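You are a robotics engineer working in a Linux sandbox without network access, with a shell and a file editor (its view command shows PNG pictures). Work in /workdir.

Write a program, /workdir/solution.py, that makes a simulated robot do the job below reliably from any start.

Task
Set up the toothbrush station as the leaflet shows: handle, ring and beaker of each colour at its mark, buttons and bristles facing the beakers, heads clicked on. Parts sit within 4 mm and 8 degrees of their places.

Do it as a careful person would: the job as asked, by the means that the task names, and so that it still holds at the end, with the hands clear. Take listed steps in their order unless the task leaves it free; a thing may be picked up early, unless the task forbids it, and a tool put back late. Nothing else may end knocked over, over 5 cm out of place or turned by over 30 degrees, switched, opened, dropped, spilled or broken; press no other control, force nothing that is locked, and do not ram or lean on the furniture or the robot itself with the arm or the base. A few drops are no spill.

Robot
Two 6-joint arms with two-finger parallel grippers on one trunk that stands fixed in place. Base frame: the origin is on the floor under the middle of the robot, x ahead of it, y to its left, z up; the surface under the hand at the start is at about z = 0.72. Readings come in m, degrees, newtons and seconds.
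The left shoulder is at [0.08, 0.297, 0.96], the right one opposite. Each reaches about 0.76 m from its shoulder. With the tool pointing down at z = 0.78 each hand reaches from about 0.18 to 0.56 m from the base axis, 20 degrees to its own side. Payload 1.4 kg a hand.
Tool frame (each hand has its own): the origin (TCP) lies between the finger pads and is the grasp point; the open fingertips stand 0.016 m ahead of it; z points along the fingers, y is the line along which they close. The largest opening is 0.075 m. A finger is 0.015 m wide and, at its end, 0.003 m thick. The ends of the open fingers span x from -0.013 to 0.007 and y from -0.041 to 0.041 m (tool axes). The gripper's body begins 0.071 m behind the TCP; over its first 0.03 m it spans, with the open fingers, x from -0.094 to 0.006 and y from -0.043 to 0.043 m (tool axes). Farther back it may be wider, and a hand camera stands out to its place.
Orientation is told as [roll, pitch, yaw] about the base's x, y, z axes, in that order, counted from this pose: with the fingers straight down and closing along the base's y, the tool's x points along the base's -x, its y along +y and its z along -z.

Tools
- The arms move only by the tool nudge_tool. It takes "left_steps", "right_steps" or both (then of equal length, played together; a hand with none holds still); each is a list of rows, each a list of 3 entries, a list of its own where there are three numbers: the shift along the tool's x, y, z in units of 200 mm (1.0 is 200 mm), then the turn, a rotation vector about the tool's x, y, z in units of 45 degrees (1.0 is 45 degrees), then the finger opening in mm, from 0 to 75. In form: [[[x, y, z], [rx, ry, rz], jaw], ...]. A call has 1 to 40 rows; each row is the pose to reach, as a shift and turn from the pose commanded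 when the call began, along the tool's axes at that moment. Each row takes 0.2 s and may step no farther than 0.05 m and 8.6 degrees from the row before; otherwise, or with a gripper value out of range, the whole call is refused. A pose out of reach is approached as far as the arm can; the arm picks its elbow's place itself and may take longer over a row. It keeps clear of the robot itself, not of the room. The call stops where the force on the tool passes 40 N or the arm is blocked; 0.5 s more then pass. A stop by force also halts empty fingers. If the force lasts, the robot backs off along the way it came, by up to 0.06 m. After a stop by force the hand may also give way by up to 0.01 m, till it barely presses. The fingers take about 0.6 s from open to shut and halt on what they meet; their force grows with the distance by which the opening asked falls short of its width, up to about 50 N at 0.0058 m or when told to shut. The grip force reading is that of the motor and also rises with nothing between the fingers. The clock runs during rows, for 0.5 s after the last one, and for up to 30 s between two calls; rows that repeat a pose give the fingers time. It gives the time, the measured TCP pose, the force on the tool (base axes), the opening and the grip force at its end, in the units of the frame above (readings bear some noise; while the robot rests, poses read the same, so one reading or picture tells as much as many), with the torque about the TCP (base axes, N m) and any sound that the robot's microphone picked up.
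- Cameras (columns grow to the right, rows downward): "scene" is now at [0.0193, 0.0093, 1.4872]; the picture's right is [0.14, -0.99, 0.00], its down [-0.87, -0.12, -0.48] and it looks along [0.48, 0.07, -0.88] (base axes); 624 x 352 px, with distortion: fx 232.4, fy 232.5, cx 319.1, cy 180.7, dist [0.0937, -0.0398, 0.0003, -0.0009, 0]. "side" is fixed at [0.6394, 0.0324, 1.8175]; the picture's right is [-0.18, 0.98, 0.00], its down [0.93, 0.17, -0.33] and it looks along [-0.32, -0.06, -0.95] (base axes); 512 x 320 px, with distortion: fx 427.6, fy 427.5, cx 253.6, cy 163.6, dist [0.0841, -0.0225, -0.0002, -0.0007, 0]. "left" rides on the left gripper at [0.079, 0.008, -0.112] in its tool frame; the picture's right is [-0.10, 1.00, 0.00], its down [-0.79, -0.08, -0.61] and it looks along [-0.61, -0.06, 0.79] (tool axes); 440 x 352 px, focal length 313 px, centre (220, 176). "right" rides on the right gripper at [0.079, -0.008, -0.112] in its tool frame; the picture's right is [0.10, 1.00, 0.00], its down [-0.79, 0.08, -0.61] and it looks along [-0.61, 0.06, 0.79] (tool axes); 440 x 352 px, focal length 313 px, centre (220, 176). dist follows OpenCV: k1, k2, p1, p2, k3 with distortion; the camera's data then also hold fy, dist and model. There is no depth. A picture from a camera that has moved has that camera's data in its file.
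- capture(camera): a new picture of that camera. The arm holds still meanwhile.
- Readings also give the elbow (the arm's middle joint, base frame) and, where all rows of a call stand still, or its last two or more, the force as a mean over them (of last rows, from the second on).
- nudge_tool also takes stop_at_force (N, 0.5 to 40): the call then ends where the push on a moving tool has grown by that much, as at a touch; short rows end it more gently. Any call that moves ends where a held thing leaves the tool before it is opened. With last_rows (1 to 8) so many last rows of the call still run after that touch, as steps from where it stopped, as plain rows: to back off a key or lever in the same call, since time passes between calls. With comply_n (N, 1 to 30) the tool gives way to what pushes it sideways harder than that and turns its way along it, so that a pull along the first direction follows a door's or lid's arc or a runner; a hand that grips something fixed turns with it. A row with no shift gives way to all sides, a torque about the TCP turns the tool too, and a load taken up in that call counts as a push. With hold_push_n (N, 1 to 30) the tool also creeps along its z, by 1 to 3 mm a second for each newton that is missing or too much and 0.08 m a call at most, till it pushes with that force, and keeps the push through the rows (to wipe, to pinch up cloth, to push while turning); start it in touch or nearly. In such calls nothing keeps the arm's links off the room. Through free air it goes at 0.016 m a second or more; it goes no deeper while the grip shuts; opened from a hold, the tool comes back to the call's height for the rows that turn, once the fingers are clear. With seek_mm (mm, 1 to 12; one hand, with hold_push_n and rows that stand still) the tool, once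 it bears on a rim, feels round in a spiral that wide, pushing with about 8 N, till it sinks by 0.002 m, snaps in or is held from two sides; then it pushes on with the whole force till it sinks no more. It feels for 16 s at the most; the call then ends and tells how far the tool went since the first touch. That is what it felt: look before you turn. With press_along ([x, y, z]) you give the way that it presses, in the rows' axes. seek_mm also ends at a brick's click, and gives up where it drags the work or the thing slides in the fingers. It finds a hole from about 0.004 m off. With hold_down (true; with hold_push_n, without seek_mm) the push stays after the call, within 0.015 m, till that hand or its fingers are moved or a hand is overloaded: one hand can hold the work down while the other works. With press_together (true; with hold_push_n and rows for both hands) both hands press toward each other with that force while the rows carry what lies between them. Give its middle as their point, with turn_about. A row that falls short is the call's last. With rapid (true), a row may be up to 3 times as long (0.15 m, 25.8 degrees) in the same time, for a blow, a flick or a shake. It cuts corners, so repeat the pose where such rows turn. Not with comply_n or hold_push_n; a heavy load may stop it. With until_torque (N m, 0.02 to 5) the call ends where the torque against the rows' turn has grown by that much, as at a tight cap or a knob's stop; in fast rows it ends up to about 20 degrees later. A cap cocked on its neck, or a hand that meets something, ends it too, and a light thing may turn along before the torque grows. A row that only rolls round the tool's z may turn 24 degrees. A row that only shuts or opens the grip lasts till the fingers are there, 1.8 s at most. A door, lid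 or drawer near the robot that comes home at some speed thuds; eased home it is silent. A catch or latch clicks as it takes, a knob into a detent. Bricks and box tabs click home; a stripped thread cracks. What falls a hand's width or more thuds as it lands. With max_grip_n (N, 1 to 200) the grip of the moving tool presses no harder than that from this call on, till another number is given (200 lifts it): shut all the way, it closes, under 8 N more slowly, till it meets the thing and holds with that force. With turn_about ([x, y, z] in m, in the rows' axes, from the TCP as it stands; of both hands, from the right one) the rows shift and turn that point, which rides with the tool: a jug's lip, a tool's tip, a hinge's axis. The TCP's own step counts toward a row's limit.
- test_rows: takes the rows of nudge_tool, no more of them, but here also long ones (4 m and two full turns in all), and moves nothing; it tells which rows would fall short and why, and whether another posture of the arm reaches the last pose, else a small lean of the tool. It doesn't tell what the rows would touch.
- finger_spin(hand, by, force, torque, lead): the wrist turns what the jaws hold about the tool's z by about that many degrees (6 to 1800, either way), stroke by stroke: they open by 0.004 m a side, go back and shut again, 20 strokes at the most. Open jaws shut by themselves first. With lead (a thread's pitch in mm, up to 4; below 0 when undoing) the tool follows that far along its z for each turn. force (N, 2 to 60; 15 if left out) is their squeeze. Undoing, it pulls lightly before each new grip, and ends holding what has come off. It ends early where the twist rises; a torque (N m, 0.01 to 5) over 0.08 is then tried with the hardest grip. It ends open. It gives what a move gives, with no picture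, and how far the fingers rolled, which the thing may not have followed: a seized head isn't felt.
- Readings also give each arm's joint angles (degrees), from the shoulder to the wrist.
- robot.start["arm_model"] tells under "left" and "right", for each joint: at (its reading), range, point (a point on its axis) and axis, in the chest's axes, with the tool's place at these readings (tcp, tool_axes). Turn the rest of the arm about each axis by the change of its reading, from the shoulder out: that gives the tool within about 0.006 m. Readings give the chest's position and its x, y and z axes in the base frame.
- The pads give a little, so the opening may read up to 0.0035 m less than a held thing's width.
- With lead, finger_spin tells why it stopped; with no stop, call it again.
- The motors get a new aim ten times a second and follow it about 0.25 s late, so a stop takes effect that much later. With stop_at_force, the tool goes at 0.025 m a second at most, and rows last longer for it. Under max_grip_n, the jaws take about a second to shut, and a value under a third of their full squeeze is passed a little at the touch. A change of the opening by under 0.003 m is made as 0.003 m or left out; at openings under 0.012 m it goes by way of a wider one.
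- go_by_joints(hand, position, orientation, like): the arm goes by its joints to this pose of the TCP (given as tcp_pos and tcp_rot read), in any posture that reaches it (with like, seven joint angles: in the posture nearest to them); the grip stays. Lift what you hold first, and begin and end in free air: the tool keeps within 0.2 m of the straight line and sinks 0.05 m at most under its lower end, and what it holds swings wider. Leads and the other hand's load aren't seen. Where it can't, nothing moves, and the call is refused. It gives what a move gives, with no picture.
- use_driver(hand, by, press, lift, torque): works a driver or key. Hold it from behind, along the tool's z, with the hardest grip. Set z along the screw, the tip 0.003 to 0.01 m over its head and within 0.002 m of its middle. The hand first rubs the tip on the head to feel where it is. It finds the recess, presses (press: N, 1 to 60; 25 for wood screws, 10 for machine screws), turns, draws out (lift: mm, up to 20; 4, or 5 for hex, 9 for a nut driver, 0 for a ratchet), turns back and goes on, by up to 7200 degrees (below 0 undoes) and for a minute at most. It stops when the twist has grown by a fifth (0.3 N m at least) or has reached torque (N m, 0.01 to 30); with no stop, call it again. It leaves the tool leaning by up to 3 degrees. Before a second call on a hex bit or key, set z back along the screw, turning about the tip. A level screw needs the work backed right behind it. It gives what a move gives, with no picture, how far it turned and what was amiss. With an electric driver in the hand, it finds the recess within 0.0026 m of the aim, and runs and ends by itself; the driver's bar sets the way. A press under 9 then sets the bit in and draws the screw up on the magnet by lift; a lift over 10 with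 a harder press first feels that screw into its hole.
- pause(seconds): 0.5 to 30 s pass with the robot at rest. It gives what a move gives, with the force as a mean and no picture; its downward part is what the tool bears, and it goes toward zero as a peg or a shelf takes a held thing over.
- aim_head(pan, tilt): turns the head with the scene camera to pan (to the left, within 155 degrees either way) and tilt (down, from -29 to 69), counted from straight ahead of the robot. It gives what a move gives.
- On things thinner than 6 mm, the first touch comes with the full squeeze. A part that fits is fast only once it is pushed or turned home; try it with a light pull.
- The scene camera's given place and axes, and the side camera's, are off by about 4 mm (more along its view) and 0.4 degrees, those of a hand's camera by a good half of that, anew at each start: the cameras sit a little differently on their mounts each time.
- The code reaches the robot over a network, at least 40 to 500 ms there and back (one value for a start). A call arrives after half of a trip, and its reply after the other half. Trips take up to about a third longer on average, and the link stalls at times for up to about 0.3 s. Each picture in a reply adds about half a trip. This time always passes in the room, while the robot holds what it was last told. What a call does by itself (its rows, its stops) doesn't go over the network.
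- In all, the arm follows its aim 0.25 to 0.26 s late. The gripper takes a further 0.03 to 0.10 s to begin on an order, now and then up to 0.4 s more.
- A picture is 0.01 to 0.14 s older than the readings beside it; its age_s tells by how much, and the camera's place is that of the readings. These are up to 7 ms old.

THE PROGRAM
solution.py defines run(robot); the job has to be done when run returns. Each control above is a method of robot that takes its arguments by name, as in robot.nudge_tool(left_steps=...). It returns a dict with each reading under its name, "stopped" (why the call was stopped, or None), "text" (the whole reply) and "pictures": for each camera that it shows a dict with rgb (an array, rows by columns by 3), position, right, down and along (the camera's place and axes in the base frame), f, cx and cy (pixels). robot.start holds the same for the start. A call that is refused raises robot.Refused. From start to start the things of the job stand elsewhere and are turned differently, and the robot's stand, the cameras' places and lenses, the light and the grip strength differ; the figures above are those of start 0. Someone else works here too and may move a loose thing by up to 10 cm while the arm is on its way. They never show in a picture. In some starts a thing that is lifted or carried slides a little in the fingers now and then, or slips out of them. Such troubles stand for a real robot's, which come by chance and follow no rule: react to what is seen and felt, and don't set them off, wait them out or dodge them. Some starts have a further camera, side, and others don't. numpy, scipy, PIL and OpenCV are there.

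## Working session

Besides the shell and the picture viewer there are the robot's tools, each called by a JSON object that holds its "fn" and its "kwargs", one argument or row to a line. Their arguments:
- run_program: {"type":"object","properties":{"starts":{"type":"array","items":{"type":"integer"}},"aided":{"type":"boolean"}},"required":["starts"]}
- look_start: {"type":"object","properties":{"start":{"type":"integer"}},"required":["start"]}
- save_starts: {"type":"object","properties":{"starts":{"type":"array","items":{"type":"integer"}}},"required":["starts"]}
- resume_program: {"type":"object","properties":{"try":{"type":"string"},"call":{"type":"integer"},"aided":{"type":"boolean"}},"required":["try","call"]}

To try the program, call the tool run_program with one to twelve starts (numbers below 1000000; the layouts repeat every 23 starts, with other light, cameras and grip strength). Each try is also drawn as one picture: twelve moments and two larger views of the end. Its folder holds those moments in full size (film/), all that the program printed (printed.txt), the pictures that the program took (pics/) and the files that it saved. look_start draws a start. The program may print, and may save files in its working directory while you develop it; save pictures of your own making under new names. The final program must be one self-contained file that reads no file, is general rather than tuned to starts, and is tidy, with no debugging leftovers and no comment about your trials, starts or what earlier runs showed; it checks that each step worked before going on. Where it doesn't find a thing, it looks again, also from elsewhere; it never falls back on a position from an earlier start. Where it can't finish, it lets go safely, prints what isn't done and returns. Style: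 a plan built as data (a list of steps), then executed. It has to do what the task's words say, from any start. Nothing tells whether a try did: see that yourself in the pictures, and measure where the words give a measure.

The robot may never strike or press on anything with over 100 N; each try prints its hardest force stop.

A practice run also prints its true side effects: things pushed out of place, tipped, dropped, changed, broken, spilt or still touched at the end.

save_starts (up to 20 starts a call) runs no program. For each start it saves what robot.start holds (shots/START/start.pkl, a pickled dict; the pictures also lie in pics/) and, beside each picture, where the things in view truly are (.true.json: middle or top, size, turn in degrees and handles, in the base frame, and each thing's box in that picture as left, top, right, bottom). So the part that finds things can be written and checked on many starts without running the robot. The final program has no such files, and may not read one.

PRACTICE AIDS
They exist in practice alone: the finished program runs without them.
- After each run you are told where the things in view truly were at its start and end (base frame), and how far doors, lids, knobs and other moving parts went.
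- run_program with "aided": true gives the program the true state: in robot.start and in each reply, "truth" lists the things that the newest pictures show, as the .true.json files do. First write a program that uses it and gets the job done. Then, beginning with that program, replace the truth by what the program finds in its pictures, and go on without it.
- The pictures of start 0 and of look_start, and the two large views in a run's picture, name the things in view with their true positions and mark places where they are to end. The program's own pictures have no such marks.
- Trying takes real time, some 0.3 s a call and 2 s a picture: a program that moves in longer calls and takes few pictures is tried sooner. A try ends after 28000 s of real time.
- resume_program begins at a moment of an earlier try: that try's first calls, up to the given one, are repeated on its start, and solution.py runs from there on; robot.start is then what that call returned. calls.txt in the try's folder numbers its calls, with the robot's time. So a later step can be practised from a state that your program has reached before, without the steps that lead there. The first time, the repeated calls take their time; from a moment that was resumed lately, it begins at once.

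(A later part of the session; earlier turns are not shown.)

```bash
cd /workdir && cat src/g_work.py
```

```text
# ---------------------------------------------------------------------------- picking

APPROACH, LETTING_GO, RING_FEELING_JAW, LOOKING_JAW = 45., 4.5, 13., 30.
TOUCH_GIVE, HEEL = .5, -1.
ROCKING, ROCKING_TORQUE = dict(ring=12, timer=30), 150


def holder_of(cell, part):
    """The body that takes a part, and the part's place on it."""
    if part.kind in ('ring', 'head'):
        return cell.part('handle', part.colour), shift(z=SHOULDER_Z if part.kind == 'ring' else COLLAR_TOP)
    return cell.base, shift(MARK_X[part.colour], RECESS_Y if part.kind == 'beaker' else POCKET_Y, SEAT_Z)


def seat_of(cell, part):
    holder, local = holder_of(cell, part)
    return holder.pose @ local


def backed_off(poses, distance):
    """Tool poses drawn back along the fingers."""
    return poses @ shift(z=-distance)


class Grasp:
    """A hand's pose on a part, and the turn about its axis with which the part is set in.

    A hand that is tilted backward takes the part with the heel of its pads, which is then lowest.
    """

    def __init__(self, part, height, tilt, yaw):
        grip = KINDS[part.kind].grip
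        across = grip.pad[0] if tilt > 0 else HEEL
        self.local = hand_pose((0, 0, height), yaw, tilt) @ shift(-across, 0, -grip.pad[1])
        self.height, self.tilt, self.yaw, self.twist = height, tilt, yaw, 0.
        self.width, self.opening, self.origin = grip.width, min(grip.width + grip.opening, OPEN), None


def landmarks(part):
    """Some points on what shows of a standing part."""
    points = part.shape.cloud[part.shape.cloud[:, 2] > part.sunk]
    return carry(upright(part.pose), points[::len(points) // 40 + 1])


def best_of(arm, paths, jaws, ignore, bonus, room, least=1., in_sight=None):
    """Of paths (rows of tool poses), the index and the merit of the roomiest one within reach.

    The points in_sight should show to the hand's camera where the path begins.
    """
    slack = arm.slack(paths).min(1)
    hope = np.minimum(slack / 2, 12) + bonus
    best = None, -np.inf
    for k in np.argsort(-hope):
        if slack[k] > 3 and hope[k] > best[1]:
            gap = arm.clearance(paths[k], jaws, ignore, floor_height=-np.inf).min()
            merit = hope[k] - 3 * max(0, room - gap) - .5 * max(0, 2.3 * room - gap)
            if in_sight is not None and gap > least:
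                merit -= 10 * ramp(arm.hidden(paths[k][0], in_sight, ignore), .15, .6)
            if gap > least and merit > best[1]:
                best = k, merit
    return best


def plan_grasp(cell, arm, part, seat):
    """The grasp that leaves the most room both where the part stands and at a seat, or None."""
    kind, start = KINDS[part.kind], upright(part.pose)
    holder, width = holder_of(cell, part)[0], kind.grip.width
    yaws = {'handle': np.array([90.]), 'head': np.arange(50., 131, 10)}.get(
        part.kind, np.arange(0., 360, 10) - heading(start))
    groups = [[k] for k in range(len(yaws))] if part.has_front else [list(range(len(yaws)))]
    ignore = (part, holder, cell.part('ring', part.colour)) if holder is not cell.base else (part,)
    whims, best = 3 * cell.whim(len(yaws)), (None, -np.inf)
    for rank, (height, tilt) in enumerate(itertools.product(kind.grip.heights, kind.grip.tilts)):
        if 12 - rank * .7 < best[1]:
            break
        grasps = [Grasp(part, height, tilt, yaw) for yaw in yaws]
        tools, opening = np.array([grasp.local for grasp in grasps]), grasps[0].opening
        taking = start @ np.stack([backed_off(tools, APPROACH), backed_off(tools, 8), tools, tools, tools,
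                                   shift(z=30) @ tools], 1)
        jaws = np.array([opening, opening, opening, (opening + width) / 2, width, width])
        setting = seat @ np.stack([tools, backed_off(tools, 25), backed_off(tools, APPROACH),
                                   shift(z=kind.rims[0] + 8) @ tools], 1)
        in_hand = carry(inverse(tools[0]), part.shape.cloud)
        if min(solid.distance(in_hand).min() for solid in arm.palm.shape.solids) < 4:
            continue
        for group in groups:
            take, first = best_of(arm, taking[group], jaws, (part,), whims[group], kind.grip.room,
                                  in_sight=landmarks(part))
            put, second = best_of(arm, setting[group], width + LETTING_GO, ignore,
                                  -abs(wrap(yaws[group] - 90)) / 40, 6, -1.5)
            if take is not None and put is not None and min(first, second) - rank * .7 > best[1]:
                grasp = grasps[group[take]]
                grasp.twist = yaws[group[put]] - grasp.yaw
                best = grasp, min(first, second) - rank * .7
    return best[0]


def pose_on(part, local):
    """A function that gives a hand's pose on a standing part, as the part's estimate improves."""
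    facing = heading(part.pose)

    def goal():
        pose = upright(part.pose) if part.kind == 'ring' else part.pose
        return (pose if part.has_front else pose @ turn(facing - heading(pose))) @ local
    return goal


def come_near(cell, arm, part, goal, jaw):
    """Brings the hand in front of its goal on a part, and makes sure that the part is there."""
    place, tray = part.pose[:3, 3], cell.trays[:part.kind in ('ring', 'head')]
    arm.travel(backed_off(goal(), APPROACH), jaw)
    if not cell.look(arm, *tray, part)[part] or np.linalg.norm(part.pose[:3, 3] - place) > 12:
        part.known = False
        raise Trouble(f'the {part.name} is no longer where it was')


def withdraw(arm, reason):
    """Draws the open hand back from a part that it cannot take."""
    arm.move(backed_off(arm.pose, APPROACH), pace=8)
    raise Trouble(reason)


def feel_height(arm, part, start, level, depths):
    """Lowers the fingertips onto a surface at level over the part's foot, which tells its height."""
    def tips():
        corners = np.concatenate([carry(finger.pose, finger.shape.corners) for finger in arm.fingers])
        return corners[:, 2].min() - part.pose[2, 3] - level + TOUCH_GIVE

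    arm.settle(start)
    above = arm.pose
    for depth in tips() + np.array(depths):
        arm.creep(arm.command_for(shift(z=-depth) @ above))
        say('   felt', round(tips(), 1), 'lag', round(arm.pose[2, 3] - above[2, 3] + depth, 1))
        if arm.pose[2, 3] > above[2, 3] - depth + 2.5:
            part.assume(arm.tool, shift(z=tips()) @ part.pose, sigmas(np.inf, np.inf, np.inf, .5))
            break
    arm.creep(arm.command_for(above), pace=3)


def come_close(cell, arm, part, goal, jaw):
    """Brings the hand from near its goal onto it. Small parts are hard to range, and so are felt."""
    if part.kind == 'ring':
        arm.move(shift(z=20) @ goal(), pace=8, jaw=RING_FEELING_JAW)
        feel_height(arm, part, shift(z=13) @ goal(), RING_HEIGHT, (4.5,))
        arm.set_jaw(max(jaw, LOOKING_JAW))
        cell.look(arm, part)
        arm.set_jaw(jaw)
    else:
        arm.settle(backed_off(goal(), 22))
    if part.kind == 'head':
        feel_height(arm, part, shift(z=2) @ goal(), 0, (4, 9))
    with arm.other.imagined(arm.other.rest):
        gap = arm.clearance(goal()[None], jaw, (part,), floor_height=-np.inf)[0]
    if gap < -.5:
        withdraw(arm, f'there is too little room at the {part.name}')
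    if part.kind == 'ring':
        arm.reach(lambda: shift(z=10) @ goal(), .8)
        arm.creep(arm.command_for(goal()), pace=2.5)
        if arm.off(goal()) > 2.5:
            arm.creep(arm.command_for(shift(z=-2.5) @ goal()))
        return
    arm.settle(goal())
    before = goal()
    cell.look(arm, part)
    if np.linalg.norm((goal() - before)[:3, 3]) > 6:
        part.known = False
        withdraw(arm, f'the {part.name} is not between the fingers')
    if arm.off(goal()) > 1.2:
        arm.reach(goal, 1.2)


def way_out(cell, ring):
    """The short shift that takes a ring farthest from its neighbours, but not to the table's brink."""
    place, cloud = ring.pose[:3, 3], cell.cloud((ring,))
    cloud = cloud[abs(cloud[:, 2] - place[2] - RING_HEIGHT) < RING_HEIGHT - 2, :2]
    ways = turn(np.arange(0, 360, 15))[:, :3, 0] * 14

    def room(points):
        to_brink = points[:, 0] - np.interp(points[:, 1], cell.brink[:, 1], cell.brink[:, 0])
        return np.minimum(cdist(points[:, :2], cloud).min(1), 2.5 * to_brink)

    return ways[np.argmax(room(place + ways / 2) + room(place + ways))]


def draw_out(cell, arm, ring):
    """Draws a ring that is hemmed in to a free spot, with a corner of the shut fingers in its hole."""
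    way = way_out(cell, ring)
    yaws, tilts, rolls = grid(np.arange(0, 360, 10), (32, 22, 14), (0, -14, 14)).T
    tools = hand_pose((0, 0, RING_HEIGHT - 3), yaws, tilts) @ turn(rolls, (1, 0, 0)) @ frame(-FINGERTIP)
    paths = upright(ring.pose) @ np.stack([backed_off(tools, APPROACH), shift(z=15) @ tools, shift(z=2) @ tools], 1)
    to_beam = cell.trunk[0].distance(carry(frame(way) @ paths[:, -1], arm.palm.shape.corners)).min(-1)
    bonus = tilts / 5 - abs(rolls) / 7 + np.minimum(to_beam, 20) / 2 + 3 * cell.whim(len(paths))
    best = best_of(arm, np.concatenate([paths, frame(way) @ paths], 1), np.array([LOOKING_JAW, LOOKING_JAW, 0] * 2),
                   (ring,), bonus, 3, in_sight=landmarks(ring))[0]
    if best is None:
        raise Trouble(f'there is no clear way to the {ring.name}')
    say('   draw out', yaws[best] + heading(ring.pose), tilts[best], rolls[best], way)
    goal = pose_on(ring, shift(z=2) @ tools[best])
    come_near(cell, arm, ring, goal, LOOKING_JAW)
    come_close(cell, arm, ring, goal, 0.)
    arm.creep(arm.command_for(shift(z=-3) @ arm.pose))
    start = arm.pose
    for share in (1.1, 1.5, 2):
        arm.creep(arm.pressing(frame(share * way) @ start, -.7 * UP, FINGERTIP))
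        say('   drawn', (arm.pose - start)[:3, 3], arm.force)
        if (arm.pose - start)[:3, 3] @ unit(way) > 12:
            break
    arm.creep(arm.command_for(arm.pose), pace=4)
    ring.restart(None, frame(way) @ upright(ring.pose), STANDING)
    arm.move(shift(z=12) @ arm.pose, backed_off(shift(z=12) @ arm.pose, APPROACH), pace=6)
    arm.set_jaw(LOOKING_JAW)
    ring.known = bool(cell.look(arm, ring)[ring])
    if not ring.known:
        raise Trouble(f'the {ring.name} did not come along')


def take_hold(cell, arm, part, grasp):
    """Shuts the fingers on a part."""
    goal = pose_on(part, grasp.local)
    come_near(cell, arm, part, goal, grasp.opening)
    come_close(cell, arm, part, goal, grasp.opening)
    miss = between(goal(), arm.pose)
    if arm.off(goal()) < 3.2:
        arm.set_jaw(0, max_grip_n=KINDS[part.kind].grip.squeeze)
    say('   miss', miss[3:], 'width', round(arm.width, 1), grasp.width)
    if abs(arm.width - grasp.width) > 4:
        arm.set_jaw(grasp.opening)
        part.known = False
        withdraw(arm, f'the fingers missed the {part.name}')
    in_hand = inverse(grasp.local @ motion(miss * [0, 1, 0, 1, 0, 1]))
    sight = np.r_[0, 0, 0, unit(carry(inverse(in_hand), arm.mount[None, :3, 3])[0])]
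    part.restart(arm.tool, in_hand, spread(np.array([.5 * DEG, 1.5 * DEG, .5 * DEG, .8, .2, .8]), inverse(in_hand))
                 + spread(sigmas(0, 1.5, 0, 0)) + 1.5 * np.outer(sight, sight))
    arm.held, arm.grasp, grasp.origin, part.placed = part, grasp, arm.pose, False


def let_go(arm, part, jaw):
    """Opens the fingers round a part that stands on the table or a tray, and draws them back."""
    arm.held = None
    arm.set_jaw(jaw)
    part.attach(None)
    arm.move(backed_off(arm.pose, APPROACH), pace=8)


def rock_loose(arm, part, tray):
    """Lifts a part a little; if it is jammed at the tray's lip, it is rocked till it comes free."""
    start, foot = arm.pose, frame(part.pose[:3, 3])
    side = unit(start[:3, 1] * [1, 1, 0])
    axes = np.cross(UP, np.outer((1, -1), side * np.sign(side @ (foot - tray.pose)[:3, 3])))
    angles, hand = np.arange(0, ROCKING[part.kind] + 1, 3), inverse(foot) @ start
    for stroke in range(8):
        arm.creep(arm.command_for(shift(z=7 + (stroke > 0)) @ start))
        say('   pull', arm.pull(), 'rise', (arm.pose - start)[:3, 3], 'w', arm.width)
        if arm.pull()[2] < 1.8:
            return
        arm.set_jaw(0, max_grip_n=200)
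        paths = [foot @ shift(z=1 + 13 * np.sin(angles * DEG) * (part.kind == 'timer')) @ turn(angles, axis) @ hand
                 for axis in axes[:1 + (part.kind == 'timer')]]
        counts = [np.argmin(np.r_[np.minimum(arm.slack(path), arm.clearance(path, arm.width, (tray,), None, -np.inf)), 0] > 1)
                  for path in paths]
        best = np.argmax(counts)
        path = paths[best][:max(counts[best], 1)]
        say('   rock', counts)
        out, back = ([arm.pressing(pose, 1.5 * UP, part.local[:3, 3], way * ROCKING_TORQUE * axes[best])
                      for pose in path[::way]] for way in (1, -1))
        arm.creep(*out, pace=8)
        say('   out', between(foot, arm.pose @ inverse(hand)) / ([DEG] * 3 + [1] * 3), arm.pull(), arm.width)
        arm.creep(*back, pace=8)
        say('   back', between(foot, arm.pose @ inverse(hand)) / ([DEG] * 3 + [1] * 3), arm.pull(), arm.width)
    arm.creep(arm.command_for(start))
    raise Stuck(f'the {part.name} is stuck in the tray')


def lift_off(cell, arm, part, grasp):
    """Takes hold of a part and lifts it clear of its tray."""
    kind = KINDS[part.kind]
    say('   grasp', grasp.height, grasp.tilt, grasp.yaw, grasp.twist)
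    take_hold(cell, arm, part, grasp)
    tray = cell.trays[kind.hand]
    to_lip = max(abs(inverse(tray.pose) @ part.pose)[:2, 3] - TRAY_HALF)
    if part.kind in ROCKING and (abs(to_lip) < 35 or not tray.known):
        try:
            rock_loose(arm, part, tray)
        except Trouble:
            let_go(arm, part, grasp.opening)
            raise
    arm.move(shift(z=36 if kind.racked else 30) @ arm.pose, pace=6)
    say('   lifted lag', round(arm.lag, 1))
    cell.look(arm, part)


def put_down(arm, pose):
    """Sets the held part down on the table or a tray, with the hand at pose."""
    arm.other.park()
    arm.retire(shift(z=40) @ pose)
    arm.settle(shift(z=30) @ pose)
    arm.creep(arm.command_for(pose), pace=2)
    let_go(arm, arm.held, arm.grasp.opening)


def set_free(cell, arm, ring):
    """Moves a ring that can't be taken the way its seat needs: to a free spot, or at least a little."""
    spots = cell.trays[0].pose @ shift(np.arange(-90, 91, 6), FREE_ROW, TRAY_FLOOR - 1)
    others = cell.cloud((ring, cell.trays[0]))
    room = cdist(spots[:, :3, 3], others[others[:, 2] < TABLE + 40]).min(1)
    spot = spots[np.argmax(np.minimum(room, 36) - np.linalg.norm((spots - ring.pose)[:, :3, 3], axis=1) / 30)]
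    arm.other.park()
    grasp = plan_grasp(cell, arm, ring, spot) if cell.trays[0].known else None
    if grasp is None or cell.attempt == 4:
        draw_out(cell, arm, ring)
    else:
        say('   regrasp', spot[:3, 3])
        lift_off(cell, arm, ring, grasp)
        put_down(arm, spot @ turn(grasp.twist) @ grasp.local)


def pick(cell, arm, part):
    """Takes a part from where it stands."""
    if np.linalg.norm(arm.other.pose[:2, 3] - part.pose[:2, 3]) < 260:
        arm.other.park()
    with arm.other.imagined(arm.other.rest):
        grasp = plan_grasp(cell, arm, part, seat_of(cell, part))
    if part.kind == 'ring' and (grasp is None or cell.attempt == 4):
        set_free(cell, arm, part)
        grasp = plan_grasp(cell, arm, part, seat_of(cell, part))
    if grasp is None:
        raise Trouble(f'there is no clear grasp of the {part.name}')
    lift_off(cell, arm, part, grasp)


# ---------------------------------------------------------------------------- placing

LATTICE = np.array([(1.3 * (i + j % 2 / 2), 1.15 * j) for i in range(-3, 4) for j in range(-4, 5)])
FEELING_OFFSETS = LATTICE[np.argsort(np.linalg.norm((LATTICE - [.01, .1]) / [1, 1.5], axis=1))][:21]
SNAP_FORCES = (16, 21, 26)
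SNAP_COURSE = np.r_[np.linspace(.2, 1, 16), np.ones(6), np.linspace(.9, .05, 10)]


def is_astray(cell, part):
    """If a part that was felt to go home is seen farther from its seat than a picture can err."""
    offset = inverse(seat_of(cell, part)) @ part.pose
    return (np.linalg.norm(offset[:3, 3]) > 8 or lean(offset) > 8 or part.kind == 'beaker' and offset[2, 3] > 4
            or part.has_front and abs(heading(offset)) > 15)


def watch(cell, carrier, goal, point, subjects, anew=False):
    """Sets the other hand's camera where it sees a point from the side, with the carrier at goal.

    With anew it is to look from another way than it does now. Gives the arm that is to watch:
    the carrier itself if the other finds no place.
    """
    observer = carrier.other
    facing, now = heading(goal @ FINGERS_DOWN), unit(point - observer.camera.pose[:3, 3])

    def cost(bearing, far, elevation):
        parallax = np.degrees(np.arccos(np.clip(sight_line(bearing, elevation) @ now, -1, 1)))
        return (abs(abs(wrap(bearing - facing)) - 70) / 20 + far / 60 + abs(elevation - 28) / 25
                + 5 * anew * ramp(parallax, 32, 0))

    with carrier.imagined(goal):
        poses = observer.vantages(point + grid((-8, 8), (-8, 8), (2, 14)), (190, 220, 250, 280, 310, 350, 400),
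                                  (12, 20, 28, 36, 45), cost, subjects)
    if observer.visit(poses):
        return observer
    observer.park()
    return carrier


class Placing:
    """Sets the held part into its seat, watched by the other hand."""

    def __init__(self, cell, arm):
        self.cell, self.arm, self.part, self.observer = cell, arm, arm.held, arm
        self.kind, self.holder = KINDS[self.part.kind], holder_of(cell, self.part)[0]
        self.facing = heading(seat_of(cell, self.part) @ turn(arm.grasp.twist) @ arm.grasp.local
                              @ FINGERS_DOWN)
        self.low_side, self.clear = unit(np.array(self.kind.lean, float)), self.kind.rims[0]

    @property
    def rise(self):
        """Where the part's foot is, seen from its seat."""
        return (inverse(seat_of(self.cell, self.part)) @ self.part.pose)[:3, 3]

    def goal(self, height, offset=(0, 0), leaning=0.):
        """The hand's pose with the part so high over its seat."""
        pose, hand = seat_of(self.cell, self.part) @ shift(*offset, height), inverse(self.part.local)
        spin = 0 if self.part.has_front else self.facing - heading(pose @ hand @ FINGERS_DOWN)
        return pose @ turn(leaning, np.cross(UP, (*self.kind.lean, 0))) @ turn(spin) @ hand

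    def command(self, height, offset=(0, 0), leaning=0., down=0., aside=0.):
        """The command for that pose, with the foot pressing down and toward its low side."""
        force = seat_of(self.cell, self.part)[:3, :3] @ np.r_[aside * self.low_side, -down]
        return self.arm.pressing(self.goal(height, offset, leaning), force, self.part.local[:3, 3])

    def look(self, arm):
        """Measures the part and its holder; the carrier's fingers tell where a hidden part is."""
        fingers = self.arm.fingers if arm is not self.arm and self.holder is not self.cell.base else ()
        return self.cell.look(arm, *self.cell.station(), *fingers, self.part)

    def standoff(self):
        """A pose from which the carrier sees past the part to its seat."""
        poses = np.array([frame(-back * turn(self.facing)[:3, 0] + up * UP) @ self.goal(self.clear + 8)
                          for back in (50, 35, 20, 0) for up in (6, 25)])
        gaps = self.arm.clearance(poses, self.arm.width, load=(self.part.shape, self.part.local))
        return poses[np.argmax(np.minimum(np.minimum(gaps, 2 * self.arm.slack(poses)), 10))]

    def present(self, anew):
        """Sends the other hand to watch, and holds the part before its seat; gives what was seen."""
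        cell, arm = self.cell, self.arm
        self.observer = watch(cell, arm, self.goal(self.clear + 8),
                              carry(seat_of(cell, self.part), self.clear * UP[None])[0],
                              (self.part, self.holder), anew)
        seen = self.look(self.observer)
        station = [seen[body] for body in cell.station()]
        if False in station and not any(station) and not anew:
            cell.base.known = False
            raise Trouble('the base is no longer where it was')
        arm.travel(self.standoff())
        return seen, self.look(arm), self.look(self.observer)

    def approach(self):
        """Brings the part over its seat, and has both measured from two sides."""
        arm, witnesses = self.arm, self.cell.station() if self.holder is self.cell.base else [self.holder]
        looks = self.present(False)
        if self.part.kind in ('dispenser', 'timer') or self.cell.attempt:
            looks += self.present(True)
        arm.move(self.goal(self.clear + 11), pace=8)
        arm.settle(self.goal(self.clear + 6))
        looks += (self.look(arm),)
        if not any(seen[body] for seen in looks for body in witnesses):
            raise Trouble(f'the {self.holder.name} is not to be seen')

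    def peck(self, rim, offset):
        """Tries to pass a rim at an offset, with the lower edge of the foot first if it is tipped."""
        arm, low_side = self.arm, self.low_side
        if low_side.any():
            behind = offset - 2.2 * low_side
            arm.creep(self.command(rim - 1, behind, 1), self.command(rim - 1.5, behind, 1, down=.7),
                      self.command(rim - 2, offset + low_side, 1, down=1, aside=1.8),
                      self.command(rim - 4, offset + low_side, .2, down=1.3, aside=.8), pace=2)
        else:
            arm.creep(self.command(rim - 8, offset))
        say('   peck', offset, '->', self.rise, arm.force)
        return self.rise[2] < rim - 3

    def enter(self, rim, offsets):
        """Feels for the way past a rim. The first touch on the rim tells how high the part truly is."""
        arm, part = self.arm, self.part
        for count, offset in enumerate(offsets):
            above = rim + 3 + 1.5 * self.low_side.any(), offset - 2.2 * self.low_side, 1
            arm.settle(self.goal(*above))
            if count % 7 == 0:
                self.look(self.observer)
            if np.linalg.norm(self.rise[:2] - above[1]) > .5:
                arm.reach(lambda: self.goal(*above), .8)
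            say('   above', self.rise, 'rot', between(seat_of(self.cell, part), part.pose)[:3] / DEG)
            if self.peck(rim, offset):
                return
            if count == 0 and self.holder is not self.cell.base and abs(self.rise[2] - rim) < 4:
                before = self.rise
                part.assume(self.holder, shift(z=rim - .5 - self.rise[2]) @ part.pose,
                            sigmas(np.inf, np.inf, np.inf, .6))
                say('   touch', self.rise - before)
            arm.creep(self.command(rim + 3, offset, 1), pace=3)
        raise Trouble(f'the {part.name} does not go in')

    def lower(self):
        """Lowers the part till it bears on its seat."""
        self.arm.creep(self.command(-2), pace=2)
        for force in (2, 4, 7):
            self.arm.creep(self.command(-1, down=force), pace=4)
            say('   push', force, self.rise, between(seat_of(self.cell, self.part), self.part.pose)[:3] / DEG, self.arm.force)
            if self.rise[2] < 2:
                break
        home = abs(self.rise[2] + 1) < 3.5
        self.arm.creep(self.command(max(self.rise[2], 0) - 1), pace=5)
        if not home:
            raise Trouble(f'the {self.part.name} does not go home')

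    def snap_on(self):
        """Presses a head onto its shaft; tells if it snapped. Once on, it is not pulled back."""
        self.arm.creep(self.command(2))
        say('   down', self.rise, self.arm.force)
        if self.rise[2] < 6.5:
            raise Trouble(f'the {self.part.name} went past the shaft')
        snaps = self.cell.snaps
        for force in SNAP_FORCES:
            self.arm.dither([self.command(0, down=share * force) for share in SNAP_COURSE])
            say('   press', force, self.rise, self.arm.force)
            if self.cell.snaps > snaps:
                return True
        return self.rise[2] < 2

    def release(self):
        """Lets go, and tells if a picture then shows the part out of its place."""
        arm, part = self.arm, self.part
        arm.held, part.placed = None, True
        arm.set_jaw(arm.grasp.width + LETTING_GO + 2.5 * (part.kind != 'timer'))
        part.attach(self.holder)
        part.loosen(spread(sigmas(1, 1, .6, 1.5)))
        arm.move(backed_off(arm.pose, APPROACH), pace=6)
        seen = self.look(self.observer)[part] or self.look(arm)[part]
        say('   left', self.rise, 'rot', between(seat_of(self.cell, part), part.pose)[:3] / DEG)
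        astray = seen and is_astray(self.cell, part)
        if self.holder is self.cell.base and not astray:
            part.assume(self.holder, seat_of(self.cell, part) @ turn(0 if part.has_front else heading(part.local)),
                        sigmas(1, 1, 1.2 if part.kind == 'beaker' else .4, .5))
        return astray


def place(cell, arm, part):
    placing = Placing(cell, arm)
    placing.approach()
    try:
        for rim in placing.kind.rims:
            roomy = rim > placing.kind.rims[-1] or part.kind == 'beaker'
            placing.enter(rim, FEELING_OFFSETS[:9] * 2.3 if roomy else FEELING_OFFSETS)
        snapped = placing.snap_on() if part.kind == 'head' else placing.lower()
    except Trouble:
        if arm.held:
            arm.move(placing.goal(placing.clear + 15), pace=4)
        raise
    astray = placing.release()
    if part.kind == 'head' and not snapped:
        print(f'Not done: the {part.name} did not snap on')
    elif astray and placing.holder is cell.base:
        part.attach(None)
        part.placed = False
        raise Trouble(f'the {part.name} does not sit in its place')
```

```bash
cd /workdir && cat src/e_arm.py src/i_plan.py
```

```text
# ---------------------------------------------------------------------------- arms

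OPEN = 75.
JOINT_FRICTION = np.array([.2, .3, -.28, .18, .24, .22]) * DEG
JOINT_STIFFNESS = np.array([80e3, 80e3, 80e3, 10e3, 10e3, 10e3])
DITHER = (2.5, -2.2, 1.9, -1.6, 1.3, -1., .7, -.4, 0., 0.)
LINK_RADIUS, HAND_GAP = 42., 58.
CLUTTER_TOP = TABLE + 25
CAMERA_DIP = 52.4


class Trouble(Exception):
    """Something did not go as planned."""


class Stuck(Trouble):
    """A part does not come free with a fair pull."""


def line(start, end, pace):
    """Poses after start up to end, pace mm apart at the most."""
    way = between(start, end)
    count = int(max(np.linalg.norm(way[3:]) / pace, np.linalg.norm(way[:3]) / (pace * .2 * DEG))) + 1
    return list(start @ motion(np.outer(np.arange(1, count + 1) / count, way)))


def sight_line(bearing, elevation):
    """The way that a camera looks, from its bearing and its elevation over what it looks at."""
    return (turn(bearing) @ turn(elevation, (0, 1, 0)))[..., :3, 0]


def link_points(side, tool):
    """Points along the upper arm, the forearm and the wrist."""
    joints = solve_arm(side, tool)[1]
    shares = np.linspace(0, 1, 7)[:, None]
    return np.concatenate([joints[..., k:k + 1, :] * (1 - shares) + joints[..., k + 1:k + 2, :] * shares
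                           for k in (1, 2, 3)], -2)


class Arm:
    """One arm with its gripper and camera. Poses given to it are true poses in the room."""

    def __init__(self, cell, name):
        self.cell, self.name, self.side = cell, name, 1 if name == 'left' else -1
        self.mount, start = camera_mount(self.side), cell.robot.start
        self.bias = np.zeros(3)
        self.command = self.reading_in(start)
        self.tool = Tool(cell.belief, self.side, self.command)
        self.camera = Body(cell.belief, self.tool, self.mount, sigmas(.25, .25, 1.4, 3.))
        self.fingers = [Fixture(cell.belief, self.tool, np.eye(4), finger_shape(side), 'finger')
                        for side in (1, -1)]
        self.palm = Fixture(cell.belief, self.tool, np.eye(4), palm_shape(self.side), 'palm')
        self.white, self.balanced = WHITE, False
        self.rest = hand_pose((330, 400 * self.side, 1030), 10 * self.side, 25)
        self.jaw, self.held, self.grasp = OPEN, None, None
        self.take(start)

    @property
    def pose(self):
        return self.tool.pose

    @property
    def other(self):
        return self.cell.arms[self.cell.arms[0] is self]

    @property
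    def lag(self):
        """How far the hand trails its command."""
        return np.linalg.norm(between(self.tool.reading, self.command)[3:])

    def reading_in(self, reply):
        axes = Rotation.from_euler('xyz', reply[f'{self.name}_tcp_rot'], degrees=True).as_matrix()
        return frame(np.array(reply[f'{self.name}_tcp_pos']) * 1000 + self.bias, axes) @ FINGERS_DOWN

    def take(self, reply):
        self.tool.read(self.reading_in(reply))
        self.width = reply[f'{self.name}_width'] * 1000
        self.force = np.array(reply[f'{self.name}_contact_force'])
        for finger, side in zip(self.fingers, (1, -1)):
            finger.local = shift(0, side * self.width / 2)

    def capture(self):
        picture = self.cell.robot.capture(camera=self.name)['pictures'][self.name]
        reading = picture_pose(picture) @ inverse(self.mount)
        self.bias += .3 * np.clip(reading[:3, 3] - self.tool.reading[:3, 3], -1, 1)
        self.tool.read(reading)
        return View(picture, self.camera, self.white, self.cell.bodies())

    # -- moving

    def follow(self, commands, jaw=None, **options):
        """Runs through commanded poses, one row each; gives the reply of the last call."""
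        self.jaw = self.jaw if jaw is None else float(np.clip(jaw, 0, OPEN))
        for first in range(0, len(commands), 40):
            ways = [between(self.command, pose) for pose in commands[first:first + 40]]
            rows = [[(way[3:] / 200).tolist(), (way[:3] / DEG / 45).tolist(), self.jaw] for way in ways]
            reply = self.cell.call('nudge_tool', **{f'{self.name}_steps': rows}, **options)
            self.command = commands[first + len(rows) - 1]
            if reply['stopped'] or 'out of reach' in reply['text'] and self.lag > 4:
                self.command = self.tool.reading
                break
        if self.held and self.width < self.grasp.width - 6:
            part, self.held = self.held, None
            part.attach(None)
            part.known = False
            raise Trouble(f'the {part.name} slipped out of the fingers')
        return reply

    def command_for(self, pose):
        return self.tool.reading_for(pose)

    def move(self, *poses, pace=10., jaw=None, **options):
        """Goes along straight lines through the poses, coming to rest at each."""
        commands = [self.command]
        for pose in poses:
            legs = line(commands[-1], self.command_for(pose), pace)
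            ease = line(([commands[-1]] + legs)[-2], legs[-1], pace / 2.5)
            commands += legs[:-1] + ease + [legs[-1]]
        return self.follow(commands[1:], jaw, **options)

    def bent(self, command, angles):
        """The command with the joints turned on by these angles."""
        _, points, axes = solve_arm(self.side, command)
        for joint in (frame(points, rotation(axes * angles[:, None])) @ frame(-points))[::-1]:
            command = joint @ command
        return command

    def pressing(self, pose, force, point, torque=(0, 0, 0)):
        """The command for pressing with a force at a point of the tool: the soft joints give."""
        command = self.command_for(pose)
        _, points, axes = solve_arm(self.side, command)
        torques = dot(np.cross(carry(command, np.array([point], float)) - points, force) + torque, axes)
        return self.bent(command, torques / JOINT_STIFFNESS)

    def pull(self):
        """The force with which the hand pulls, from how far its joints have given."""
        _, points, axes = solve_arm(self.side, self.tool.reading)
        given = np.c_[axes, np.cross(points - self.tool.reading[:3, 3], axes)]
        way = np.kron(np.eye(2), self.tool.reading[:3, :3]) @ between(self.tool.reading, self.command)
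        return np.linalg.solve(given.T @ (given / JOINT_STIFFNESS[:, None]), way)[3:]

    def dither(self, commands, fade=DITHER[-5:]):
        """Runs through commands with a shake that keeps the joints free, and fades at the end."""
        sizes = [1.2 * (-1) ** k for k in range(len(commands))] + list(fade)
        shaken = [self.bent(command, size * JOINT_FRICTION)
                  for command, size in zip(commands + commands[-1:] * len(fade), sizes)]
        if 'the other arm' in self.follow(shaken)['text']:
            self.other.park()
            self.follow(line(self.command, shaken[0], 5) + shaken)

    def creep(self, *stops, pace=1.5):
        """Goes slowly through commanded poses."""
        stops = (self.command, *stops)
        self.dither([pose for start, end in zip(stops, stops[1:]) for pose in line(start, end, pace)])

    def settle(self, pose):
        """Comes to rest at a nearby pose in free air; later rows make up for what it misses by."""
        self.dither(line(self.command, self.command_for(pose), 8), DITHER)
        trailing = between(self.command, self.tool.reading)
        self.command = self.command @ motion(trailing * np.clip(self.lag / 2, .5, .9))

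    def reach(self, goal, within):
        """Settles at the pose that the function goal gives, again if it is missed by more than within."""
        for _ in range(3):
            self.settle(goal())
            if self.off(goal()) < within:
                break

    def off(self, pose):
        """How far the hand is from a pose."""
        return np.linalg.norm(between(self.pose, pose)[3:])

    def set_jaw(self, jaw, **options):
        self.follow([self.command], jaw, **options)

    # -- keeping clear

    @contextlib.contextmanager
    def imagined(self, pose):
        """Lets the other arm plan as if this hand were at pose."""
        self.tool.pose, before = pose, self.tool.pose
        try:
            yield
        finally:
            self.tool.pose = before

    def outline(self):
        """Points all over the gripper, in the tool's axes."""
        return np.concatenate([carry(body.local, body.shape.cloud[::12]) for body in (self.palm, *self.fingers)])

    def clearance(self, poses, jaw, ignore=(), load=None, floor_height=CLUTTER_TOP):
        """For each pose, the gap between the hand (with a load: shape, pose in the hand) and the room."""
        shapes = [(self.palm.shape, np.eye(4))] + [(finger.shape, shift(0, side * jaw / 2))
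                                                   for finger, side in zip(self.fingers, (1, -1))]
        shapes += [load] if load else []
        cloud = self.cell.cloud((self.palm, *self.fingers, self.held, *ignore))
        links, other_links = link_points(self.side, poses), link_points(-self.side, self.other.pose)
        hand, other_hand = carry(poses, self.outline()), carry(self.other.pose, self.other.outline())
        gaps = np.minimum.reduce([
            cdist(own.reshape(-1, 3), others).reshape(len(poses), -1).min(1) - margin
            for own, others, margin in ((links, other_links, 2 * LINK_RADIUS + 15), (hand, other_hand, HAND_GAP),
                                        (links, other_hand, LINK_RADIUS + 15), (hand, other_links, LINK_RADIUS + 15))])
        gaps = np.minimum(gaps, 60.)
        readings = self.tool.reading_for(poses)
        for shape, local in shapes:
            corners, as_read = (carry(these @ local, shape.corners) for these in (poses, readings))
            floor = CLUTTER_TOP if shape is self.palm.shape else floor_height
            gaps = np.minimum.reduce([gaps, corners[..., 2].min(1) - floor,
                                      *(3 * solid.distance(np.concatenate([corners, as_read], 1)).min(1)
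                                        for solid in self.cell.trunk)])
            for k, back in enumerate(inverse(poses @ local)):
                points = carry(back, cloud)
                points = points[((points > shape.low - gaps[k]) & (points < shape.high + gaps[k])).all(1)]
                gaps[k] = min(gaps[k], *(solid.distance(points).min(initial=np.inf) for solid in shape.solids))
        return gaps

    def slack(self, poses):
        return joint_slack(self.side, self.tool.reading_for(poses))

    def route(self, goal, jaw):
        """The poses to pass on the clearest way to the goal, and by how much it lacks room."""
        start, load = self.pose, (self.held.shape, self.held.local) if self.held else None
        end_gaps = self.clearance(np.array([start, goal]), jaw, load=load)
        inward = unit((2 * SHOULDER * [1, self.side, 0] - goal[:3, 3] - start[:3, 3]) * [1, 1, 0])
        swing, best = heading(goal @ FINGERS_DOWN) - heading(start @ FINGERS_DOWN), (None, np.inf)
        for height, pull in itertools.product((0, 850, 890, 930, 970, 1010, 1060),
                                              (0, 60 * inward, (60, 0, 0), (-50, 0, 0))):
            raised = [frame(pull + UP * max(0, height - pose[2, 3])) @ pose for pose in (start, goal)]
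            halfway = frame((raised[0] + raised[1])[:3, 3] / 2, (turn(swing / 2) @ start)[:3, :3])
            stops = [raised[0], halfway, raised[1]] if abs(swing) > 150 else raised
            stops = [pose for pose in stops if not (np.allclose(pose, start) or np.allclose(pose, goal))] + [goal]
            poses = np.array([pose for a, b in zip([start] + stops, stops) for pose in line(a, b, 16)])
            if self.slack(poses)[1:].min(initial=9) < min(0, self.slack(start)):
                continue
            wanted = np.minimum.reduce([
                np.minimum(gap + .2 * np.linalg.norm(poses[:, :3, 3] - end[:3, 3], axis=1) - 3, 25)
                for gap, end in zip(end_gaps, (start, goal))])
            lack = (wanted - self.clearance(poses, jaw, load=load)).max()
            if lack < best[1]:
                best = stops, lack
            if lack <= 0:
                break
        return best

    def travel(self, goal, jaw=None):
        """Goes to a pose in free air, around everything that is known."""
        widest = self.width if self.held else max(self.width, self.jaw if jaw is None else jaw)
        stops, lack = self.route(goal, widest)
        if lack > 8:
            self.other.park()
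            stops, lack = self.route(goal, widest)
        if lack > 15:
            raise Trouble(f'the {self.name} hand has no clear way')
        self.move(*stops, pace=22 if self.held else 32, jaw=jaw)
        if 7 < self.off(goal) < 30:
            self.settle(goal)
        if self.off(goal) > 20:
            self.command = self.tool.reading
            self.other.park()
            raise Trouble(f'the {self.name} hand fell short of its goal')

    def retire(self, goal):
        """Goes to a pose high up by the clearest way that there is."""
        if self.off(goal) > 30:
            self.move(*(self.route(goal, self.width)[0] or [goal]), pace=22 if self.held else 32)

    def park(self):
        self.retire(frame(self.rest[:3, 3], self.pose[:3, :3]) if self.held else self.rest)

    def hidden(self, pose, points, subjects):
        """The share of the points that things other than the subjects hide, with the hand at pose."""
        eye, own = (pose @ self.mount)[:3, 3], (self.palm, *self.fingers, *subjects)
        room = {body: body.pose for body in self.cell.bodies() if body not in own}
        return np.mean(first_hits(eye, unit(points - eye), room)[2] < np.linalg.norm(points - eye, axis=1))

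    def vantages(self, points, distances, elevations, cost, subjects=()):
        """A few different hand poses from which the camera has the points in sight, the cheapest first.

        cost takes the camera's bearings, distances and elevations. The points come to lie off the
        camera's axis, clear of the fingers; the subjects may hide them.
        """
        bearing, distance, elevation, skew = grid(np.arange(-128, 129, 8), distances, elevations,
                                                  (0, -18, 18)).T
        sight = sight_line(bearing, elevation)
        eyes = points.mean(0) - distance[:, None] * sight
        poses = hand_pose((0, 0, 0), bearing, CAMERA_DIP - elevation + 10)
        poses = poses @ turn(skew, self.mount[:3, 1])
        poses[:, :3, 3] = eyes - poses[:, :3, :3] @ self.mount[:3, 3]
        slack = self.slack(poses)
        apart = cdist(poses[:, :3, 3], carry(self.other.pose, self.other.outline())).min(1)
        costs = cost(bearing, distance, elevation) + ramp(slack, 20, 0) + abs(skew) / 25
        costs += self.cell.whim(len(costs))
        usable = np.nonzero((slack > 5) & (apart > HAND_GAP))[0]
        links, found = link_points(-self.side, self.other.pose), []
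        for k in usable[np.argsort(costs[usable])]:
            if any(np.linalg.norm(eyes[k] - eyes[other]) < 60 for other in found):
                continue
            ray = eyes[k] + np.outer(np.linspace(0, distance[k], 12), sight[k])
            if (self.hidden(poses[k], points, subjects) < .3 and cdist(ray, links).min() > LINK_RADIUS
                    and self.clearance(poses[k:k + 1], self.width)[0] > 20):
                found.append(k)
                if len(found) == 3:
                    break
        say('   vantage', *(f'[{bearing[k]:.0f} {distance[k]:.0f} {elevation[k]:.0f} {skew[k]:.0f}]' for k in found))
        return poses[found]

    def visit(self, poses):
        """Goes, with open fingers, to the first of the poses that it can get to; tells if there was one."""
        for pose in poses:
            with contextlib.suppress(Trouble):
                self.travel(pose, OPEN)
                return True
        return False


# ---------------------------------------------------------------------------- the job

ATTEMPTS, ATTEMPTS_IF_STUCK = 7, 2
STAGES_TO_WAIT = {2: 1, 4: 2}
STAGES = dict(handle=2, ring=3, head=4, dispenser=5, timer=5, beaker=6)
BELOW = dict(ring='handle', head='ring')
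TRAY_SPOTS = ((500, 310), (350, 310), (600, 310), (400, 420), (400, 220), (230, 310), (520, 430), (520, 200),
              (290, 400), (290, 230))

Step = collections.namedtuple('Step', 'stage title action subjects after')
Step.__doc__ = """stage is the step's number on the leaflet; after is the title of the step that it needs."""


def find_base(cell):
    """Finds the base with the head's camera, and measures it with the free hands' cameras."""
    for pan in (0, 20, -20):
        view = cell.overview(pan)
        rough, seen = cell.base.pose, []
        for arm in cell.arms:
            if cell.base.known and not arm.held:
                seen.append(cell.measure_base(arm, (0, 45)))
                arm.park()
        cell.base.known = any(seen)
        if cell.base.known:
            view.camera.local = frame((cell.base.pose - rough)[:3, 3]) @ view.camera.local
            cell.chart(view)
            return
    raise Trouble('the base is not to be seen')


def tray_spots(cell, arm):
    return [(x, cell.base.pose[1, 3] + arm.side * y) for x, y in TRAY_SPOTS]


def find_parts(cell):
    """Looks over the trays on both sides of the base for all parts."""
    for hand, arm in enumerate(cell.arms):
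        parts = cell.waiting(arm)
        cell.search(arm, parts, tray_spots(cell, arm), (cell.first_view,))
        if all(part.known for part in parts if part.kind in ('handle', 'dispenser')):
            cell.measure_tray(hand)
        arm.park()


def find_again(cell, arm, part, place):
    """Looks for a part round the place where it was last seen, then all over its tray."""
    spots = [place[:2] + offset for offset in ((0, 0), (-70, 0), (70, 0))]
    arm.other.park()
    return cell.search(arm, [part], spots + tray_spots(cell, arm))


def take_stock(cell, arm):
    """Looks over the parts that wait for a hand, and finds those that have been moved meanwhile."""
    parts = [part for part in cell.waiting(arm) if part.known]
    places = np.array([part.pose[:3, 3] for part in parts])
    if not parts or not cell.view_from_above(arm, (places.min(0) + places.max(0)) / 2 + 30 * UP):
        return
    cell.look(arm, cell.trays[cell.arms.index(arm)])
    view = cell.view
    gone = {part: part.pose for part in parts if cell.is_gone(view, part)}
    for part in gone:
        say('   gone', part.name, part.pose[:3, 3])
        part.known = False
    view.bodies, view.maps = cell.bodies(), {}
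    for part in [part for part in gone if not cell.detect(view, part)]:
        if not find_again(cell, arm, part, gone[part][:3, 3]):
            part.restart(None, gone[part], STANDING)
            part.known = True


def set_up_base(cell):
    if not cell.base.known:
        find_base(cell)
    if not any(part.placed for part in cell.parts):
        arrange_base(cell)


def install(cell, part):
    """Brings a part to its seat, from whatever state an earlier attempt has left."""
    arm = cell.arms[KINDS[part.kind].hand]
    below = BELOW.get(part.kind)
    if below and not cell.part(below, part.colour).placed:
        raise Trouble(f'its {below} is not in place')
    if not cell.base.known:
        set_up_base(cell)
    if arm.held is not part:
        if not part.known and not find_again(cell, arm, part, part.pose[:3, 3]):
            raise Trouble(f'the {part.name} is not to be seen')
        take_stock(cell, arm)
        pick(cell, arm, part)
    place(cell, arm, part)


def clear_hands(cell):
    for arm in cell.arms:
        arm.park()


def make_plan(cell):
    """The leaflet's steps: base, handles, rings, heads, dispensers and timer, beakers."""
    plan = [Step(0, 'find the base', find_base, (), None),
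            Step(0, 'find the parts', find_parts, (), 'find the base'),
            Step(1, 'turn the base to the front', set_up_base, (), 'find the parts')]
    for part in cell.parts:
        after = f'set in the {part.colour} {BELOW[part.kind]}' if part.kind in BELOW else plan[2].title
        plan.append(Step(STAGES[part.kind], f'set in the {part.name}', install, (part,), after))
    return plan + [Step(np.inf, 'clear the hands', clear_hands, (), None)]


def carry_out(cell, plan):
    """Does the steps in their order. A step that fails is tried again, each time a little differently.

    If its part can't be taken, the rest of its stage goes first, and later the next stage too,
    since their parts may be in its way.
    """
    queue = [(step, 0) for step in plan]
    while queue:
        titles = [step.title for step, _ in queue]
        step, cell.attempt = queue.pop([step.after in titles for step, _ in queue].index(False))
        say('==', step.title, cell.attempt, f'{cell.time:.0f}s')
        try:
            step.action(cell, *step.subjects)
        except (Trouble, cell.robot.Refused) as trouble:
            say('!', step.title, str(trouble), f'#{cell.robot.n}')
            loaded = [arm for arm in cell.arms if arm.held]
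            if cell.attempt + 1 < (ATTEMPTS_IF_STUCK if isinstance(trouble, Stuck) else ATTEMPTS):
                wait = 0 if loaded else STAGES_TO_WAIT.get(cell.attempt, 0)
                ahead = sum(other.stage < step.stage + wait for other, _ in queue) if wait else 0
                queue.insert(ahead, (step, cell.attempt + 1))
                continue
            print(f'Not done: {step.title} ({trouble})')
            for arm in loaded:
                with contextlib.suppress(Trouble, cell.robot.Refused):
                    put_down(arm, arm.grasp.origin)


def run(robot):
    cell = Cell(robot)
    carry_out(cell, make_plan(cell))
```

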